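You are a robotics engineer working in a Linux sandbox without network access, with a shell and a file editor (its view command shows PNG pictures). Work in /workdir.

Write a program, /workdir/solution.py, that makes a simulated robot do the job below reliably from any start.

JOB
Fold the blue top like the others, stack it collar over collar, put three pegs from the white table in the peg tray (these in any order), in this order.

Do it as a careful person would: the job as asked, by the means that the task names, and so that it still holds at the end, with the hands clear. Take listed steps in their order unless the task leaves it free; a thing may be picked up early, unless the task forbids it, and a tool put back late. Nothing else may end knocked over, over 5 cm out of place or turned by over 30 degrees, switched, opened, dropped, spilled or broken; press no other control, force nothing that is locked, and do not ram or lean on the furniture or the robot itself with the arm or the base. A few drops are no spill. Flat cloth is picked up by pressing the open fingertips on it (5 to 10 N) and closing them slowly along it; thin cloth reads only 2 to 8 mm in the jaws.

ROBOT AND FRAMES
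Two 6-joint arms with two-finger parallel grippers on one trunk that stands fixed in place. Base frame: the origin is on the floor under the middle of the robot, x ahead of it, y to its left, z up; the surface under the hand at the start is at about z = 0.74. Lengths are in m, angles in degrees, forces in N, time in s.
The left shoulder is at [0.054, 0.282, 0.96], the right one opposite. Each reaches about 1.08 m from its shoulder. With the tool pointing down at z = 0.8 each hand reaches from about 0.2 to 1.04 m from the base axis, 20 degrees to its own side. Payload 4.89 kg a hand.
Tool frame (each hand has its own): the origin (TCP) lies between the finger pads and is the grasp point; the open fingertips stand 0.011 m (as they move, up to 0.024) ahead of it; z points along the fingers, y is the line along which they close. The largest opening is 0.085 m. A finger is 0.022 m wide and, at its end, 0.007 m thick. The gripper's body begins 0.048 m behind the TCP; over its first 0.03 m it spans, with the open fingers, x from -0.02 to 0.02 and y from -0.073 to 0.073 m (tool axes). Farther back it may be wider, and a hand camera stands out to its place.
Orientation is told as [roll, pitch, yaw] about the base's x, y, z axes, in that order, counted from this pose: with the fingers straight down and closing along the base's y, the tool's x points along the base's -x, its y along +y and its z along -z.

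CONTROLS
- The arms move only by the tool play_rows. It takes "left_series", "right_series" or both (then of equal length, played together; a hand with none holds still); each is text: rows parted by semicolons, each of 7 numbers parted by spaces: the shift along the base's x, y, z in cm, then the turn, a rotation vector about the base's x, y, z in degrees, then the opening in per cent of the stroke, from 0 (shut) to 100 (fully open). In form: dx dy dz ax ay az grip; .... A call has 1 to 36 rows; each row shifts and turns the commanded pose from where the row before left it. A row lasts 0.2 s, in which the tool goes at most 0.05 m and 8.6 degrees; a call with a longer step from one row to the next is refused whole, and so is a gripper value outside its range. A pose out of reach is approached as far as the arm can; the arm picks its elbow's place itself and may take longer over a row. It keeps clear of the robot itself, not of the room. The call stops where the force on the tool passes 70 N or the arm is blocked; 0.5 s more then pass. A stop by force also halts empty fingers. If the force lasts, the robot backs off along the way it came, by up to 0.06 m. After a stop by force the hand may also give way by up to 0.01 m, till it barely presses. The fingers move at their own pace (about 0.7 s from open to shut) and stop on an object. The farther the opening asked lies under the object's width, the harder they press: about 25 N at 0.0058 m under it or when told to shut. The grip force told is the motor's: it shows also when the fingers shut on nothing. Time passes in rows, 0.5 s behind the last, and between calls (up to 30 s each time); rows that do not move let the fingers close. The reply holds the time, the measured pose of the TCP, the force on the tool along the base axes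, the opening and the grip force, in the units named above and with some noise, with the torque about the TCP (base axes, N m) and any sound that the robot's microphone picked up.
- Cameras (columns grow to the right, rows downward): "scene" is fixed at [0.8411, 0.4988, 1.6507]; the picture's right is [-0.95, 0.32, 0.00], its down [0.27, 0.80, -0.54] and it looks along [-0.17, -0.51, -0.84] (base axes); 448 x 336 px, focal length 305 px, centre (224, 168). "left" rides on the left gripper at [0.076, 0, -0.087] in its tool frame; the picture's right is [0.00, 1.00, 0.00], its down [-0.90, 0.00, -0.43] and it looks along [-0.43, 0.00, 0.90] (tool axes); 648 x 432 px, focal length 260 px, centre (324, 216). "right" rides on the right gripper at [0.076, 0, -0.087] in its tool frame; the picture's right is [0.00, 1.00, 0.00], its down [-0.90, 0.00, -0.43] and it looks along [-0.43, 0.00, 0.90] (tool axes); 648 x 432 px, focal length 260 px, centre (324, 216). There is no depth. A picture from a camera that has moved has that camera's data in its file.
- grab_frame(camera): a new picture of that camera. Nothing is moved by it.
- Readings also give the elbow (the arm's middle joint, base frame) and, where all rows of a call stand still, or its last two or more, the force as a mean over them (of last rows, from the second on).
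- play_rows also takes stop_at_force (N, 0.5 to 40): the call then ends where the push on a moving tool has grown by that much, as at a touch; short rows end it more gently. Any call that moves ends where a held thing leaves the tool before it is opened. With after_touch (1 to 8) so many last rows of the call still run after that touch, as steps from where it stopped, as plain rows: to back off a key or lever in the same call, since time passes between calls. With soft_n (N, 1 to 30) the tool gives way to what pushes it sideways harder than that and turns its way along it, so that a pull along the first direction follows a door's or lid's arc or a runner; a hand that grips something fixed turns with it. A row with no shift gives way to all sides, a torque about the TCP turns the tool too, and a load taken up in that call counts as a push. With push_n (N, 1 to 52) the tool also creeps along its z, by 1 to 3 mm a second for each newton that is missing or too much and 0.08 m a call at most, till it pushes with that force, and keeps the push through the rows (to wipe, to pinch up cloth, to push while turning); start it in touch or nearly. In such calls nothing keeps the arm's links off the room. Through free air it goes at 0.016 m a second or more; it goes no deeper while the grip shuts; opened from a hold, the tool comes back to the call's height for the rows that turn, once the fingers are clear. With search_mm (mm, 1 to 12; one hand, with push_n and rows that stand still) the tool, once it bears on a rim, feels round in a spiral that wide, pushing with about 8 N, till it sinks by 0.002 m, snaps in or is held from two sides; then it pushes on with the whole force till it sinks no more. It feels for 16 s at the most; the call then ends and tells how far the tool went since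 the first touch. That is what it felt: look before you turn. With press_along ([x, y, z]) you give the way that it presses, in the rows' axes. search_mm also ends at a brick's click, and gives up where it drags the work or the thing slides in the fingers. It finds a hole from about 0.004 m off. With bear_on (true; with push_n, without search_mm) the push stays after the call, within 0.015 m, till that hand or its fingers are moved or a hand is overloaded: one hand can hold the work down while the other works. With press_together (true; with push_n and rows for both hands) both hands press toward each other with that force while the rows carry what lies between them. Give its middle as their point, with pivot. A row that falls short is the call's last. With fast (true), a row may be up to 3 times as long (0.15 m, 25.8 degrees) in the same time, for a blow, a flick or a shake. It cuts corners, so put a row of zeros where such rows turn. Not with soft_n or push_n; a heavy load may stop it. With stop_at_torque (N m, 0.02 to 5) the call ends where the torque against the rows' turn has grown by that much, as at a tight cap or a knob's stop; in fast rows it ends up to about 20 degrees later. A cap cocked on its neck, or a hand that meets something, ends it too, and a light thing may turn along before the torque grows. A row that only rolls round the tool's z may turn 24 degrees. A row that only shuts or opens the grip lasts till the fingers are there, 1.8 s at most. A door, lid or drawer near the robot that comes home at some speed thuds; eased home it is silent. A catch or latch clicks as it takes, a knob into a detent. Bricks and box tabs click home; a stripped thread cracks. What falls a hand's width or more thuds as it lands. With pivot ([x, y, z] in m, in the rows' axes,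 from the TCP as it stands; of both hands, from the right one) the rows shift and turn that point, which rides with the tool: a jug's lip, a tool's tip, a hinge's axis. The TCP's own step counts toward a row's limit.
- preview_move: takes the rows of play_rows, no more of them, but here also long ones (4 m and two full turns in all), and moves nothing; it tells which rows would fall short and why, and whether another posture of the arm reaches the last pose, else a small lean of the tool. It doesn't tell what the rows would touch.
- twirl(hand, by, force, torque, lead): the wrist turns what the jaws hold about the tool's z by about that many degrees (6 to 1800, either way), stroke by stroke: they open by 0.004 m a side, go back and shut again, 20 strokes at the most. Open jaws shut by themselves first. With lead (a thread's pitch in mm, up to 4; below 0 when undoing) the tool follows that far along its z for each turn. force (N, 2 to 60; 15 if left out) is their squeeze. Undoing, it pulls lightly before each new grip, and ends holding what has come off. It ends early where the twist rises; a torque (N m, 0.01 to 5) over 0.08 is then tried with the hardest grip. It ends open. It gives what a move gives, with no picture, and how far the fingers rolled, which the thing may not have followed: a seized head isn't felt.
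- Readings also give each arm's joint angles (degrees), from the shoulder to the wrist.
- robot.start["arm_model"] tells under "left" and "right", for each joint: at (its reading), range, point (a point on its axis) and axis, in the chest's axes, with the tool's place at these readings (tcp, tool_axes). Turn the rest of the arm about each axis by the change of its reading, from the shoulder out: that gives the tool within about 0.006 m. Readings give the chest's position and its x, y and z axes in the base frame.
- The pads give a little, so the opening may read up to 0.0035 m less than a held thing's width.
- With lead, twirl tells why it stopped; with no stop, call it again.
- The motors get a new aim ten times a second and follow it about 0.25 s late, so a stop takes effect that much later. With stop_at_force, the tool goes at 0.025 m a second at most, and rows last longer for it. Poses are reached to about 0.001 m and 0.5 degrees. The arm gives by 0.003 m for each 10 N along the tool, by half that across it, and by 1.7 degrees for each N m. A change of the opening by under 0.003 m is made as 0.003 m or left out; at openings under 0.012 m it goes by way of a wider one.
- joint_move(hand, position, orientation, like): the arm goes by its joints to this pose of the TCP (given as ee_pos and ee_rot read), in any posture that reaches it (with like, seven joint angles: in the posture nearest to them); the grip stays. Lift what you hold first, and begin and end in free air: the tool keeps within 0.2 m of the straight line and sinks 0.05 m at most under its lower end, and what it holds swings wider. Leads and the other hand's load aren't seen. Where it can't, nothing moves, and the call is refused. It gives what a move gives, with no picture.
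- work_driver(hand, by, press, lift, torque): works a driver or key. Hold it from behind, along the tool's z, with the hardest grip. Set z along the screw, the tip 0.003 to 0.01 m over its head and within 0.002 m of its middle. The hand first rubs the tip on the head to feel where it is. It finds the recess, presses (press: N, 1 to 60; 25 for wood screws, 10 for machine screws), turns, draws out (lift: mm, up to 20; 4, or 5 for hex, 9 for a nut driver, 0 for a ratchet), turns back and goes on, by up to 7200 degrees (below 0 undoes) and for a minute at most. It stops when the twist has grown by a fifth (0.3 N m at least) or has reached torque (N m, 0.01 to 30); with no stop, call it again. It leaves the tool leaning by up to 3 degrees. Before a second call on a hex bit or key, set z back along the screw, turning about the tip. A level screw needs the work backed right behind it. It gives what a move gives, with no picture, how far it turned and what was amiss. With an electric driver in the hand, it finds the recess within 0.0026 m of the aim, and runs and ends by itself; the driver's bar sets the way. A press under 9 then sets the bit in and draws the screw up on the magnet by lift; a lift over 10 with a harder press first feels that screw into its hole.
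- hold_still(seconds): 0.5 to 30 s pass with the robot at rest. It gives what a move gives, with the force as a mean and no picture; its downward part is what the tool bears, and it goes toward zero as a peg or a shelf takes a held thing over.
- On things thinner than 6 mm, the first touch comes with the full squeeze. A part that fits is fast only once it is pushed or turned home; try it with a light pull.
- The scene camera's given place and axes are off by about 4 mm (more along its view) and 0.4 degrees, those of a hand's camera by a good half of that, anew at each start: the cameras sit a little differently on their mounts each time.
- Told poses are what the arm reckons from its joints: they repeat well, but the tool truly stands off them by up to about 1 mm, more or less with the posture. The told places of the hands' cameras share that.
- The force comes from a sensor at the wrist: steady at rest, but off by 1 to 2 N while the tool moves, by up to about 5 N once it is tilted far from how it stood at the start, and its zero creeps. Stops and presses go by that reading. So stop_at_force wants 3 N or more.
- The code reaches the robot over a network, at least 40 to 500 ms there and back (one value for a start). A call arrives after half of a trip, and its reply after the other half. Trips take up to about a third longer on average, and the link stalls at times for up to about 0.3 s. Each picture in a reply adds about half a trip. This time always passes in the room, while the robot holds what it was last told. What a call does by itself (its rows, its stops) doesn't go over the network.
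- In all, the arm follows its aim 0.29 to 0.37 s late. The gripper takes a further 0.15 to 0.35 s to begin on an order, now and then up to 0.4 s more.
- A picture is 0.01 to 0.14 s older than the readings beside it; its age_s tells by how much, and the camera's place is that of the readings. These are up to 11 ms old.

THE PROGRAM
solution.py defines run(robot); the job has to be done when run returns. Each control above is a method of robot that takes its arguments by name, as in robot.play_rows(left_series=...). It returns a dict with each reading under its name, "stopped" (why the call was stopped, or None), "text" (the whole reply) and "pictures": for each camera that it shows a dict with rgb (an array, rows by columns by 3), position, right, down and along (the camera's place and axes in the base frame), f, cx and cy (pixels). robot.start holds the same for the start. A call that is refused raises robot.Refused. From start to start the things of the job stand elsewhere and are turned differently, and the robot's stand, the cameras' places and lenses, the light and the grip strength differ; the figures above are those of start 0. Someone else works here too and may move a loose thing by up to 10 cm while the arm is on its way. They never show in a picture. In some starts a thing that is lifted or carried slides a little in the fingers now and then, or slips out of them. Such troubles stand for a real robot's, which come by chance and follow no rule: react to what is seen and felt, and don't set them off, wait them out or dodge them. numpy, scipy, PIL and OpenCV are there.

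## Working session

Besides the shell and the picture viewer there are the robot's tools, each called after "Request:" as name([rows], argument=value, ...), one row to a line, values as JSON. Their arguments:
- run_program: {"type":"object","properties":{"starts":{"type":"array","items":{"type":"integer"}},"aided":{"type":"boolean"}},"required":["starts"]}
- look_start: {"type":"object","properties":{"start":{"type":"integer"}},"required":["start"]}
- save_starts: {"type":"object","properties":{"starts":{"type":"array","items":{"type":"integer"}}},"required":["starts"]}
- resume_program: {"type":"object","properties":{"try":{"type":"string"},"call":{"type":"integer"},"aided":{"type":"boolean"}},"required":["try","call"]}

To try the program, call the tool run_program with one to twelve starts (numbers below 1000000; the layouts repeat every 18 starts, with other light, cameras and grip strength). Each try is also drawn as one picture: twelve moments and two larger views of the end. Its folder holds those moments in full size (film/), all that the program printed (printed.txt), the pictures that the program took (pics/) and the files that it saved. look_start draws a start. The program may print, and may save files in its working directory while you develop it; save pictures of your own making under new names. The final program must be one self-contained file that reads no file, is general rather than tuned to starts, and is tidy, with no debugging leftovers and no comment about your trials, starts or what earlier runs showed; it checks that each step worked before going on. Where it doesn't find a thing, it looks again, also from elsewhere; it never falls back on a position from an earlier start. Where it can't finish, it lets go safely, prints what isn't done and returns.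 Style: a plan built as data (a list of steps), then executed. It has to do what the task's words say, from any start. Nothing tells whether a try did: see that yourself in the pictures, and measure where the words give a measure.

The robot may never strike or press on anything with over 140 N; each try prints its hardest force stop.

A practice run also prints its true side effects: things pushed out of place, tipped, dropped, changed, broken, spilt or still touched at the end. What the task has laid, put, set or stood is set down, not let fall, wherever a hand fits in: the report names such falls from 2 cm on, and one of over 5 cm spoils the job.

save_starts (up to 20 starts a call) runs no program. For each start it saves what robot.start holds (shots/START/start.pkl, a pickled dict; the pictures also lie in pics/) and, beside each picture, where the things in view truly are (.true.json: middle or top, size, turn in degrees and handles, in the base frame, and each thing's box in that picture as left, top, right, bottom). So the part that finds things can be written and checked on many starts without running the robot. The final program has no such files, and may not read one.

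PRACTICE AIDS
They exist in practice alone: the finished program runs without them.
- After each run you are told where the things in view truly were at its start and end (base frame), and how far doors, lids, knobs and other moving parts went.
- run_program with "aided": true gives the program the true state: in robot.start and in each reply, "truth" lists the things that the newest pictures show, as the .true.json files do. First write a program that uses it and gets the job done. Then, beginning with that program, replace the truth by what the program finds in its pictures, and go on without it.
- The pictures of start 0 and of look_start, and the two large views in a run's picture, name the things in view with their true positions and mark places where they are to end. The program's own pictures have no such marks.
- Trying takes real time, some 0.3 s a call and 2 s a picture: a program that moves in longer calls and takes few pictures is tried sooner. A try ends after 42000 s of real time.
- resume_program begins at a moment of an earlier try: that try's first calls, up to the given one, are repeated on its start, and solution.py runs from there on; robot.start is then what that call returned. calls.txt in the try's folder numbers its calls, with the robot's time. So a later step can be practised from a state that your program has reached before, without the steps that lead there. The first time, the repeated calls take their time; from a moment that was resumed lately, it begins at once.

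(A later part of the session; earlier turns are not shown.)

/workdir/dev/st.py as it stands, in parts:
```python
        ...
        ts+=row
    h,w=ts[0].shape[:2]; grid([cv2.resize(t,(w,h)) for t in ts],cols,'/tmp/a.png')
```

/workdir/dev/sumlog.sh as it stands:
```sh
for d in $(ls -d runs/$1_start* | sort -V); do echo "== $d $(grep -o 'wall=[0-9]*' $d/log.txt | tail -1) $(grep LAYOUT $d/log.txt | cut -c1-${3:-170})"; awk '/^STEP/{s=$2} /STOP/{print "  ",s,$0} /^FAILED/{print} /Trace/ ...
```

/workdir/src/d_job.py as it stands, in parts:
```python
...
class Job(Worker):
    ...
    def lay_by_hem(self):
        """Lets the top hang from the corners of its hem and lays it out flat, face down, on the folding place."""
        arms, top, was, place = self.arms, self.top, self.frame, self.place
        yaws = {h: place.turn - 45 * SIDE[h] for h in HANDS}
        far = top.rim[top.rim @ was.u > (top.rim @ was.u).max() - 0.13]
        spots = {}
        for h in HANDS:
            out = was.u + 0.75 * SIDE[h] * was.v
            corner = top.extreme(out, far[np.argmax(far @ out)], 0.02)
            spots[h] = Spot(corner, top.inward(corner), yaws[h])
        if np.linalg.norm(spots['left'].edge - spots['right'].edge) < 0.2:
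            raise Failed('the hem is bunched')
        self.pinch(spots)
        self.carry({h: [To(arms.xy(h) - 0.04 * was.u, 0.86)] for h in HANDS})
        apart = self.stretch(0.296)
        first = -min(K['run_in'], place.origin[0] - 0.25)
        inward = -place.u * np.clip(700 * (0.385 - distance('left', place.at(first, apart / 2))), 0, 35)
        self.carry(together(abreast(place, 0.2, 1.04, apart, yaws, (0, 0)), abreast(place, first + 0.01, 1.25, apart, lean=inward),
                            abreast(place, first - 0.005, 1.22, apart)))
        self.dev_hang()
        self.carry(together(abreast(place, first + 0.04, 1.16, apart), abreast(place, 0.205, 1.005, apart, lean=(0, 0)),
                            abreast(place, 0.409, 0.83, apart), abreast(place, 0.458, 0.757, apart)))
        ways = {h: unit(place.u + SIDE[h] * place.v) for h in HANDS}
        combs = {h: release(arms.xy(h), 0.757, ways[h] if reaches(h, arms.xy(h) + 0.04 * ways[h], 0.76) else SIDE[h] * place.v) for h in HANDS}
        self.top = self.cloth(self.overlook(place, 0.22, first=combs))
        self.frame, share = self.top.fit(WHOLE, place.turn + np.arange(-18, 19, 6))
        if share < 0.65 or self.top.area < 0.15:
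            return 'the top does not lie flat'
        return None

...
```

```bash
cd /workdir; sed -i "s/place.origin\[0\] - 0.25)/place.origin[0] - 0.275)/" src/d_job.py; sh build.sh dev/harness.py dev/fake.py dev/r2.py; (python3 dev/m2.py 6 > /tmp/o1 2>&1 &  python3 dev/m2.py 10 > /tmp/o2 2>&1; wait); cat /tmp/o1 /tmp/o2 | grep -v 'LAYOUT\|no tug' | cut -c1-220; sh build.sh dev/harness.py dev/r2.py; python3 -c "import solution"
```

```text
    lay_by_hem    BAD call 38 {'near': (np.float64(0.008), 'upper', 'cam', 14, array([0.34, 0.64, 1.24]), array([0.23, 0.35, 1.24]))}
6 t 217 pics 32
10 t 200 pics 31
```

Request:
run_program(starts=[18,22,23,24,25,28,30,32,33,34,35,217], aided=true)

```text
start 18: the program ran to its end; ended at 369 s after 120 calls; force stops 0; side effects: none; picture: runs/015_start18/film.png
truly, at the start (base frame, m): blue pyjama top middle [0.898, 0.335, 0.771], its own corners (two of the hem, then the upper outer ends) [[0.822, 0.246, 0.746], [0.936, 0.314, 0.746], [0.906, 0.325, 0.75], [0.801, 0.316, 0.745]], the middle of its top edge [0.928, 0.396, 0.748], 22% lying open; peg middle [0.658, -0.399, 0.748], turned -128.0 degrees; pot top [0.789, -0.216, 0.744], turned 38.0 degrees; peg middle [0.926, -0.133, 0.748], turned -178.0 degrees; peg middle [0.768, -0.04, 0.748], turned -19.0 degrees; peg tray middle [0.789, -0.216, 0.76], turned 38.0 degrees; folded pyjama top middle [0.879, -0.496, 0.771], turned -92.0 degrees
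truly, at the end (base frame, m): blue pyjama top middle [0.862, -0.502, 0.794], its own corners (two of the hem, then the upper outer ends) [[0.962, -0.445, 0.79], [0.926, -0.518, 0.804], [0.867, -0.598, 0.793], [0.833, -0.391, 0.801]], the middle of its top edge [0.976, -0.495, 0.798], 28% lying open; peg middle [0.672, -0.502, 0.748], turned -129.0 degrees; pot top [0.677, -0.345, 0.744], turned 38.0 degrees; peg middle [0.651, -0.601, 0.748], turned -17.0 degrees; peg middle [0.834, -0.686, 0.748], turned -180.0 degrees; folded pyjama top middle [0.88, -0.496, 0.771], turned -92.0 degrees; folded pyjama top middle [0.877, -0.507, 0.75], turned -94.0 degrees; peg tray middle [0.677, -0.345, 0.76], turned 38.0 degrees; wash basket middle [0.897, 0.43, 0.767], turned 0.0 degrees

start 22: the program ran to its end; ended at 295 s after 111 calls; force stops 0; side effects: none; picture: runs/015_start22/film.png
truly, at the start (base frame, m): blue pyjama top middle [0.589, 0.789, 0.771], its own corners (two of the hem, then the upper outer ends) [[0.556, 0.677, 0.746], [0.633, 0.787, 0.746], [0.601, 0.784, 0.75], [0.508, 0.732, 0.745]], the middle of its top edge [0.591, 0.858, 0.748], 21% lying open; peg middle [0.363, -0.054, 0.748], turned -60.0 degrees; pot top [0.503, -0.197, 0.744], turned -33.0 degrees; peg middle [0.494, 0.336, 0.748], turned -97.0 degrees; peg middle [0.475, 0.239, 0.748], turned 147.0 degrees; folded pyjama top middle [0.647, 0.028, 0.771], turned -91.0 degrees; folded pyjama top middle [0.644, 0.019, 0.75], turned -94.0 degrees; wash basket middle [0.589, 0.789, 0.767], turned 10.0 degrees; peg tray middle [0.503, -0.197, 0.76], turned -33.0 degrees
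truly, at the end (base frame, m): blue pyjama top middle [0.619, 0.025, 0.797], its own corners (two of the hem, then the upper outer ends) [[0.651, 0.064, 0.789], [0.676, -0.008, 0.801], [0.646, 0.002, 0.786], [0.676, 0.111, 0.79]], the middle of its top edge [0.711, 0.109, 0.802], 26% lying open; peg middle [0.44, 0.035, 0.748], turned 147.0 degrees; peg middle [0.369, -0.15, 0.748], turned -97.0 degrees; peg middle [0.363, -0.054, 0.748], turned -60.0 degrees; folded pyjama top middle [0.647, 0.028, 0.771], turned -91.0 degrees; folded pyjama top middle [0.644, 0.019, 0.75], turned -94.0 degrees; peg tray middle [0.503, -0.197, 0.76], turned -33.0 degrees

start 23: the program ran to its end; ended at 293 s after 117 calls; force stops 0; side effects: none; picture: runs/015_start23/film.png
truly, at the start (base frame, m): blue pyjama top middle [0.743, 0.411, 0.771], its own corners (two of the hem, then the upper outer ends) [[0.686, 0.309, 0.746], [0.785, 0.398, 0.746], [0.753, 0.403, 0.75], [0.652, 0.373, 0.745]], the middle of its top edge [0.761, 0.477, 0.748], 22% lying open; peg middle [0.617, -0.015, 0.748], turned -107.0 degrees; pot top [0.752, -0.551, 0.744], turned -118.0 degrees; peg middle [0.607, -0.279, 0.748], turned -89.0 degrees; peg middle [0.721, -0.06, 0.748], turned -121.0 degrees; wash basket middle [0.743, 0.41, 0.767], turned -3.0 degrees
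truly, at the end (base frame, m): blue pyjama top middle [0.935, -0.172, 0.789], its own corners (two of the hem, then the upper outer ends) [[1.022, -0.095, 0.798], [1.024, -0.166, 0.8], [0.874, -0.267, 0.796], [0.858, -0.041, 0.741]], the middle of its top edge [1.054, -0.179, 0.793], 30% lying open; peg middle [0.718, -0.274, 0.748], turned -109.0 degrees; pot top [0.752, -0.551, 0.744], turned -118.0 degrees; peg middle [0.722, -0.368, 0.748], turned -123.0 degrees; peg middle [0.607, -0.279, 0.748], turned -89.0 degrees; folded pyjama top middle [0.958, -0.191, 0.771], turned -81.0 degrees; folded pyjama top middle [0.958, -0.196, 0.75], turned -88.0 degrees; wash basket middle [0.744, 0.545, 0.767], turned 0.0 degrees

start 24: the program ran to its end; ended at 184 s after 60 calls; force stops 0; side effects: none; picture: runs/015_start24/film.png
truly, at the start (base frame, m): blue pyjama top middle [0.552, 0.636, 0.771], its own corners (two of the hem, then the upper outer ends) [[0.5, 0.531, 0.746], [0.594, 0.626, 0.746], [0.562, 0.629, 0.75], [0.462, 0.593, 0.745]], the middle of its top edge [0.565, 0.703, 0.748], 21% lying open; peg middle [0.449, 0.308, 0.748], turned 75.0 degrees; pot top [0.37, -0.282, 0.744], turned 114.0 degrees; peg middle [0.303, 0.14, 0.748], turned 165.0 degrees; peg middle [0.32, 0.259, 0.748], turned 38.0 degrees; folded pyjama top middle [0.495, 0.033, 0.771], turned -86.0 degrees; folded pyjama top middle [0.495, 0.027, 0.75], turned -89.0 degrees; wash basket middle [0.552, 0.635, 0.767], turned 1.0 degrees
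truly, at the end (base frame, m): blue pyjama top middle [0.425, 0.453, 0.75], its own corners (two of the hem, then the upper outer ends) [[0.607, 0.578, 0.759], [0.505, 0.28, 0.757], [0.293, 0.3, 0.741], [0.412, 0.649, 0.741]], the middle of its top edge [0.252, 0.503, 0.745], 62% lying open; peg middle [0.457, -0.165, 0.748], turned 38.0 degrees; peg middle [0.557, -0.159, 0.748], turned 75.0 degrees; peg middle [0.303, 0.14, 0.748], turned 165.0 degrees; folded pyjama top middle [0.495, 0.033, 0.771], turned -86.0 degrees; folded pyjama top middle [0.495, 0.027, 0.75], turned -89.0 degrees; wash basket middle [0.55, 0.84, 0.767], turned 0.0 degrees

start 25: the program ran to its end; ended at 277 s after 106 calls; force stops 0; side effects: none; picture: runs/015_start25/film.png
truly, at the start (base frame, m): blue pyjama top middle [0.502, 0.694, 0.771], its own corners (two of the hem, then the upper outer ends) [[0.426, 0.605, 0.746], [0.541, 0.673, 0.746], [0.511, 0.684, 0.75], [0.405, 0.674, 0.745]], the middle of its top edge [0.531, 0.755, 0.748], 21% lying open; peg middle [0.527, 0.183, 0.748], turned 17.0 degrees; pot top [0.35, -0.341, 0.744], turned -165.0 degrees; peg middle [0.272, 0.159, 0.748], turned 85.0 degrees; peg middle [0.394, 0.252, 0.748], turned -29.0 degrees; folded pyjama top middle [0.516, -0.089, 0.771], turned -98.0 degrees; folded pyjama top middle [0.513, -0.104, 0.75], turned -101.0 degrees; wash basket middle [0.502, 0.693, 0.767], turned -14.0 degrees
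truly, at the end (base frame, m): blue pyjama top middle [0.511, -0.099, 0.795], its own corners (two of the hem, then the upper outer ends) [[0.642, -0.047, 0.791], [0.59, -0.157, 0.794], [0.461, -0.215, 0.779], [0.522, -0.016, 0.799]], the middle of its top edge [0.622, -0.118, 0.783], 29% lying open; peg middle [0.479, -0.277, 0.748], turned 86.0 degrees; pot top [0.35, -0.341, 0.744], turned -165.0 degrees; peg middle [0.591, -0.3, 0.748], turned -29.0 degrees; peg middle [0.717, -0.18, 0.748], turned 18.0 degrees; folded pyjama top middle [0.516, -0.089, 0.771], turned -98.0 degrees; folded pyjama top middle [0.513, -0.104, 0.75], turned -101.0 degrees

start 28: the program ran to its end; ended at 275 s after 104 calls; force stops 0; side effects: none; picture: runs/015_start28/film.png
truly, at the start (base frame, m): blue pyjama top middle [0.546, 0.681, 0.771], its own corners (two of the hem, then the upper outer ends) [[0.54, 0.564, 0.746], [0.588, 0.688, 0.746], [0.558, 0.678, 0.75], [0.481, 0.606, 0.745]], the middle of its top edge [0.531, 0.747, 0.748], 21% lying open; peg middle [0.464, -0.298, 0.748], turned -100.0 degrees; pot top [0.333, -0.184, 0.744], turned -94.0 degrees; peg middle [0.302, 0.211, 0.748], turned 176.0 degrees; peg middle [0.339, 0.018, 0.748], turned -69.0 degrees; wash basket middle [0.546, 0.68, 0.767], turned 24.0 degrees; folded pyjama top middle [0.588, 0.047, 0.771], turned -107.0 degrees; folded pyjama top middle [0.584, 0.039, 0.75], turned -110.0 degrees; peg tray middle [0.333, -0.184, 0.76], turned -94.0 degrees
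truly, at the end (base frame, m): blue pyjama top middle [0.582, 0.057, 0.793], its own corners (two of the hem, then the upper outer ends) [[0.684, 0.112, 0.795], [0.625, 0.033, 0.783], [0.605, 0.075, 0.793], [0.558, 0.187, 0.741]], the middle of its top edge [0.683, 0.035, 0.783], 30% lying open; peg middle [0.463, -0.116, 0.748], turned 175.0 degrees; pot top [0.333, -0.184, 0.744], turned -94.0 degrees; peg middle [0.339, 0.018, 0.748], turned -69.0 degrees; folded pyjama top middle [0.588, 0.047, 0.771], turned -107.0 degrees; folded pyjama top middle [0.584, 0.039, 0.75], turned -110.0 degrees

start 30: the program ran to its end; ended at 304 s after 112 calls; force stops 0; side effects: none; picture: runs/015_start30/film.png
truly, at the start (base frame, m): blue pyjama top middle [0.615, 0.742, 0.771], its own corners (two of the hem, then the upper outer ends) [[0.529, 0.663, 0.746], [0.651, 0.717, 0.746], [0.622, 0.732, 0.75], [0.516, 0.735, 0.745]], the middle of its top edge [0.652, 0.799, 0.748], 22% lying open; peg middle [0.502, 0.231, 0.748], turned 109.0 degrees; pot top [0.455, -0.045, 0.744], turned -122.0 degrees; peg middle [0.489, -0.172, 0.748], turned 99.0 degrees; peg middle [0.47, 0.118, 0.748], turned 168.0 degrees; peg tray middle [0.455, -0.045, 0.76], turned -122.0 degrees; folded pyjama top middle [0.718, -0.057, 0.771], turned -103.0 degrees; folded pyjama top middle [0.714, -0.068, 0.75], turned -105.0 degrees; wash basket middle [0.615, 0.741, 0.767], turned -21.0 degrees
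truly, at the end (base frame, m): blue pyjama top middle [0.705, -0.06, 0.794], its own corners (two of the hem, then the upper outer ends) [[0.833, -0.04, 0.791], [0.803, -0.121, 0.794], [0.691, -0.161, 0.793], [0.688, 0.008, 0.789]], the middle of its top edge [0.805, -0.101, 0.8], 30% lying open; peg middle [0.404, -0.246, 0.748], turned 168.0 degrees; pot top [0.455, -0.045, 0.744], turned -122.0 degrees; peg middle [0.591, -0.221, 0.748], turned 110.0 degrees; peg middle [0.489, -0.172, 0.748], turned 99.0 degrees; folded pyjama top middle [0.719, -0.056, 0.771], turned -102.0 degrees; folded pyjama top middle [0.715, -0.069, 0.75], turned -105.0 degrees; peg tray middle [0.455, -0.045, 0.76], turned -122.0 degrees

start 32: the program ran to its end; ended at 301 s after 115 calls; force stops 0; side effects: none; picture: runs/015_start32/film.png
truly, at the start (base frame, m): blue pyjama top middle [0.98, 0.384, 0.771], its own corners (two of the hem, then the upper outer ends) [[0.901, 0.298, 0.746], [1.017, 0.363, 0.746], [0.988, 0.375, 0.75], [0.882, 0.368, 0.745]], the middle of its top edge [1.011, 0.445, 0.748], 21% lying open; peg middle [0.713, -0.041, 0.748], turned 119.0 degrees; pot top [0.739, -0.497, 0.744], turned -74.0 degrees; peg middle [0.872, -0.043, 0.748], turned -69.0 degrees; peg middle [0.717, -0.367, 0.748], turned 134.0 degrees; peg tray middle [0.739, -0.497, 0.76], turned -74.0 degrees; folded pyjama top middle [0.972, -0.248, 0.771], turned -82.0 degrees; folded pyjama top middle [0.975, -0.251, 0.75], turned -85.0 degrees; wash basket middle [0.979, 0.384, 0.767], turned -15.0 degrees
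truly, at the end (base frame, m): blue pyjama top middle [0.943, -0.256, 0.792], its own corners (two of the hem, then the upper outer ends) [[0.868, -0.146, 0.781], [0.926, -0.145, 0.794], [1.035, -0.359, 0.747], [0.833, -0.229, 0.78]], the middle of its top edge [1.009, -0.166, 0.79], 31% lying open; peg middle [0.702, -0.264, 0.748], turned 119.0 degrees; pot top [0.739, -0.497, 0.744], turned -74.0 degrees; peg middle [0.859, -0.458, 0.748], turned -70.0 degrees; peg middle [0.717, -0.367, 0.748], turned 134.0 degrees; folded pyjama top middle [0.972, -0.246, 0.771], turned -83.0 degrees; folded pyjama top middle [0.974, -0.25, 0.75], turned -86.0 degrees; peg tray middle [0.739, -0.497, 0.76], turned -74.0 degrees

start 33: the program ran to its end; ended at 318 s after 120 calls; force stops 0; side effects: none; picture: runs/015_start33/film.png
truly, at the start (base frame, m): blue pyjama top middle [0.522, 0.878, 0.771], its own corners (two of the hem, then the upper outer ends) [[0.485, 0.767, 0.746], [0.565, 0.874, 0.746], [0.533, 0.873, 0.75], [0.439, 0.824, 0.745]], the middle of its top edge [0.526, 0.947, 0.748], 21% lying open; peg middle [0.405, 0.022, 0.748], turned 1.0 degrees; pot top [0.446, -0.194, 0.744], turned -43.0 degrees; peg middle [0.361, 0.331, 0.748], turned -151.0 degrees; peg middle [0.452, 0.214, 0.748], turned -159.0 degrees; folded pyjama top middle [0.626, 0.034, 0.771], turned -91.0 degrees; folded pyjama top middle [0.623, 0.024, 0.75], turned -93.0 degrees; peg tray middle [0.446, -0.194, 0.76], turned -43.0 degrees
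truly, at the end (base frame, m): blue pyjama top middle [0.614, 0.049, 0.792], its own corners (two of the hem, then the upper outer ends) [[0.735, 0.099, 0.795], [0.715, 0.006, 0.802], [0.565, -0.089, 0.761], [0.574, 0.105, 0.787]], the middle of its top edge [0.729, 0.08, 0.797], 29% lying open; peg middle [0.369, -0.08, 0.748], turned -151.0 degrees; pot top [0.446, -0.194, 0.744], turned -43.0 degrees; peg middle [0.592, -0.234, 0.748], turned -162.0 degrees; peg middle [0.405, 0.022, 0.748], turned 1.0 degrees; folded pyjama top middle [0.625, 0.027, 0.771], turned -90.0 degrees; folded pyjama top middle [0.623, 0.023, 0.75], turned -93.0 degrees

start 34: the program ran to its end; ended at 329 s after 113 calls; force stops 0; side effects: none; picture: runs/015_start34/film.png
truly, at the start (base frame, m): blue pyjama top middle [0.612, 0.435, 0.771], its own corners (two of the hem, then the upper outer ends) [[0.577, 0.324, 0.746], [0.655, 0.432, 0.746], [0.623, 0.43, 0.75], [0.53, 0.379, 0.745]], the middle of its top edge [0.615, 0.503, 0.748], 21% lying open; peg middle [0.618, -0.074, 0.748], turned -71.0 degrees; pot top [0.782, -0.466, 0.744], turned 14.0 degrees; peg middle [0.482, -0.07, 0.748], turned -141.0 degrees; peg middle [0.501, -0.29, 0.748], turned -12.0 degrees; wash basket middle [0.612, 0.435, 0.767], turned 9.0 degrees; folded pyjama top middle [0.744, -0.254, 0.771], turned -83.0 degrees; folded pyjama top middle [0.747, -0.258, 0.75], turned -85.0 degrees; peg tray middle [0.782, -0.466, 0.76], turned 14.0 degrees
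truly, at the end (base frame, m): blue pyjama top middle [0.739, -0.248, 0.794], its own corners (two of the hem, then the upper outer ends) [[0.855, -0.193, 0.792], [0.844, -0.276, 0.793], [0.758, -0.348, 0.796], [0.702, -0.133, 0.787]], the middle of its top edge [0.845, -0.249, 0.799], 28% lying open; peg middle [0.551, -0.392, 0.748], turned -140.0 degrees; pot top [0.782, -0.466, 0.744], turned 14.0 degrees; peg middle [0.638, -0.469, 0.748], turned -72.0 degrees; peg middle [0.501, -0.29, 0.748], turned -12.0 degrees; folded pyjama top middle [0.746, -0.254, 0.771], turned -82.0 degrees; folded pyjama top middle [0.748, -0.256, 0.75], turned -84.0 degrees; peg tray middle [0.782, -0.466, 0.76], turned 14.0 degrees; wash basket middle [0.613, 0.532, 0.767], turned 0.0 degrees

start 35: the program ran to its end; ended at 341 s after 121 calls; force stops 0; side effects: none; picture: runs/015_start35/film.png
truly, at the start (base frame, m): blue pyjama top middle [0.833, 0.54, 0.771], its own corners (two of the hem, then the upper outer ends) [[0.794, 0.43, 0.746], [0.876, 0.535, 0.746], [0.844, 0.534, 0.75], [0.749, 0.487, 0.745]], the middle of its top edge [0.838, 0.608, 0.748], 21% lying open; peg middle [0.728, 0.061, 0.748], turned -14.0 degrees; pot top [0.74, -0.513, 0.744], turned -165.0 degrees; peg middle [0.652, -0.237, 0.748], turned 137.0 degrees; peg middle [0.732, -0.098, 0.748], turned 104.0 degrees; wash basket middle [0.833, 0.539, 0.767], turned 7.0 degrees
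truly, at the end (base frame, m): blue pyjama top middle [0.932, -0.179, 0.793], its own corners (two of the hem, then the upper outer ends) [[1.038, -0.145, 0.798], [1.02, -0.227, 0.794], [0.963, -0.149, 0.787], [0.89, -0.102, 0.807]], the middle of its top edge [1.055, -0.168, 0.789], 29% lying open; peg middle [0.724, -0.308, 0.748], turned 104.0 degrees; pot top [0.74, -0.513, 0.744], turned -165.0 degrees; peg middle [0.858, -0.414, 0.748], turned -18.0 degrees; peg middle [0.652, -0.237, 0.748], turned 137.0 degrees; folded pyjama top middle [0.948, -0.206, 0.771], turned -92.0 degrees; folded pyjama top middle [0.945, -0.213, 0.75], turned -101.0 degrees

start 217: the program ran to its end; ended at 311 s after 111 calls; force stops 0; side effects: none; picture: runs/015_start217/film.png
truly, at the start (base frame, m): blue pyjama top middle [0.548, 0.42, 0.771], its own corners (two of the hem, then the upper outer ends) [[0.503, 0.312, 0.746], [0.591, 0.413, 0.746], [0.559, 0.414, 0.75], [0.461, 0.372, 0.745]], the middle of its top edge [0.557, 0.488, 0.748], 21% lying open; peg middle [0.732, -0.132, 0.748], turned 78.0 degrees; pot top [0.45, -0.461, 0.744], turned 56.0 degrees; peg middle [0.518, -0.043, 0.748], turned -86.0 degrees; peg middle [0.459, -0.184, 0.748], turned -156.0 degrees; folded pyjama top middle [0.72, -0.38, 0.771], turned -111.0 degrees; folded pyjama top middle [0.715, -0.385, 0.75], turned -113.0 degrees; peg tray middle [0.45, -0.461, 0.76], turned 56.0 degrees; wash basket middle [0.548, 0.42, 0.767], turned 4.0 degrees
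truly, at the end (base frame, m): blue pyjama top middle [0.719, -0.363, 0.794], its own corners (two of the hem, then the upper outer ends) [[0.861, -0.34, 0.787], [0.778, -0.453, 0.791], [0.743, -0.363, 0.787], [0.703, -0.277, 0.798]], the middle of its top edge [0.828, -0.384, 0.786], 29% lying open; peg middle [0.561, -0.525, 0.748], turned -155.0 degrees; pot top [0.45, -0.461, 0.744], turned 56.0 degrees; peg middle [0.501, -0.604, 0.748], turned -88.0 degrees; peg middle [0.661, -0.56, 0.748], turned 78.0 degrees; folded pyjama top middle [0.72, -0.38, 0.771], turned -111.0 degrees; folded pyjama top middle [0.715, -0.385, 0.75], turned -113.0 degrees; wash basket middle [0.548, 0.42, 0.767], turned 4.0 degrees; peg tray middle [0.45, -0.461, 0.76], turned 56.0 degrees
```

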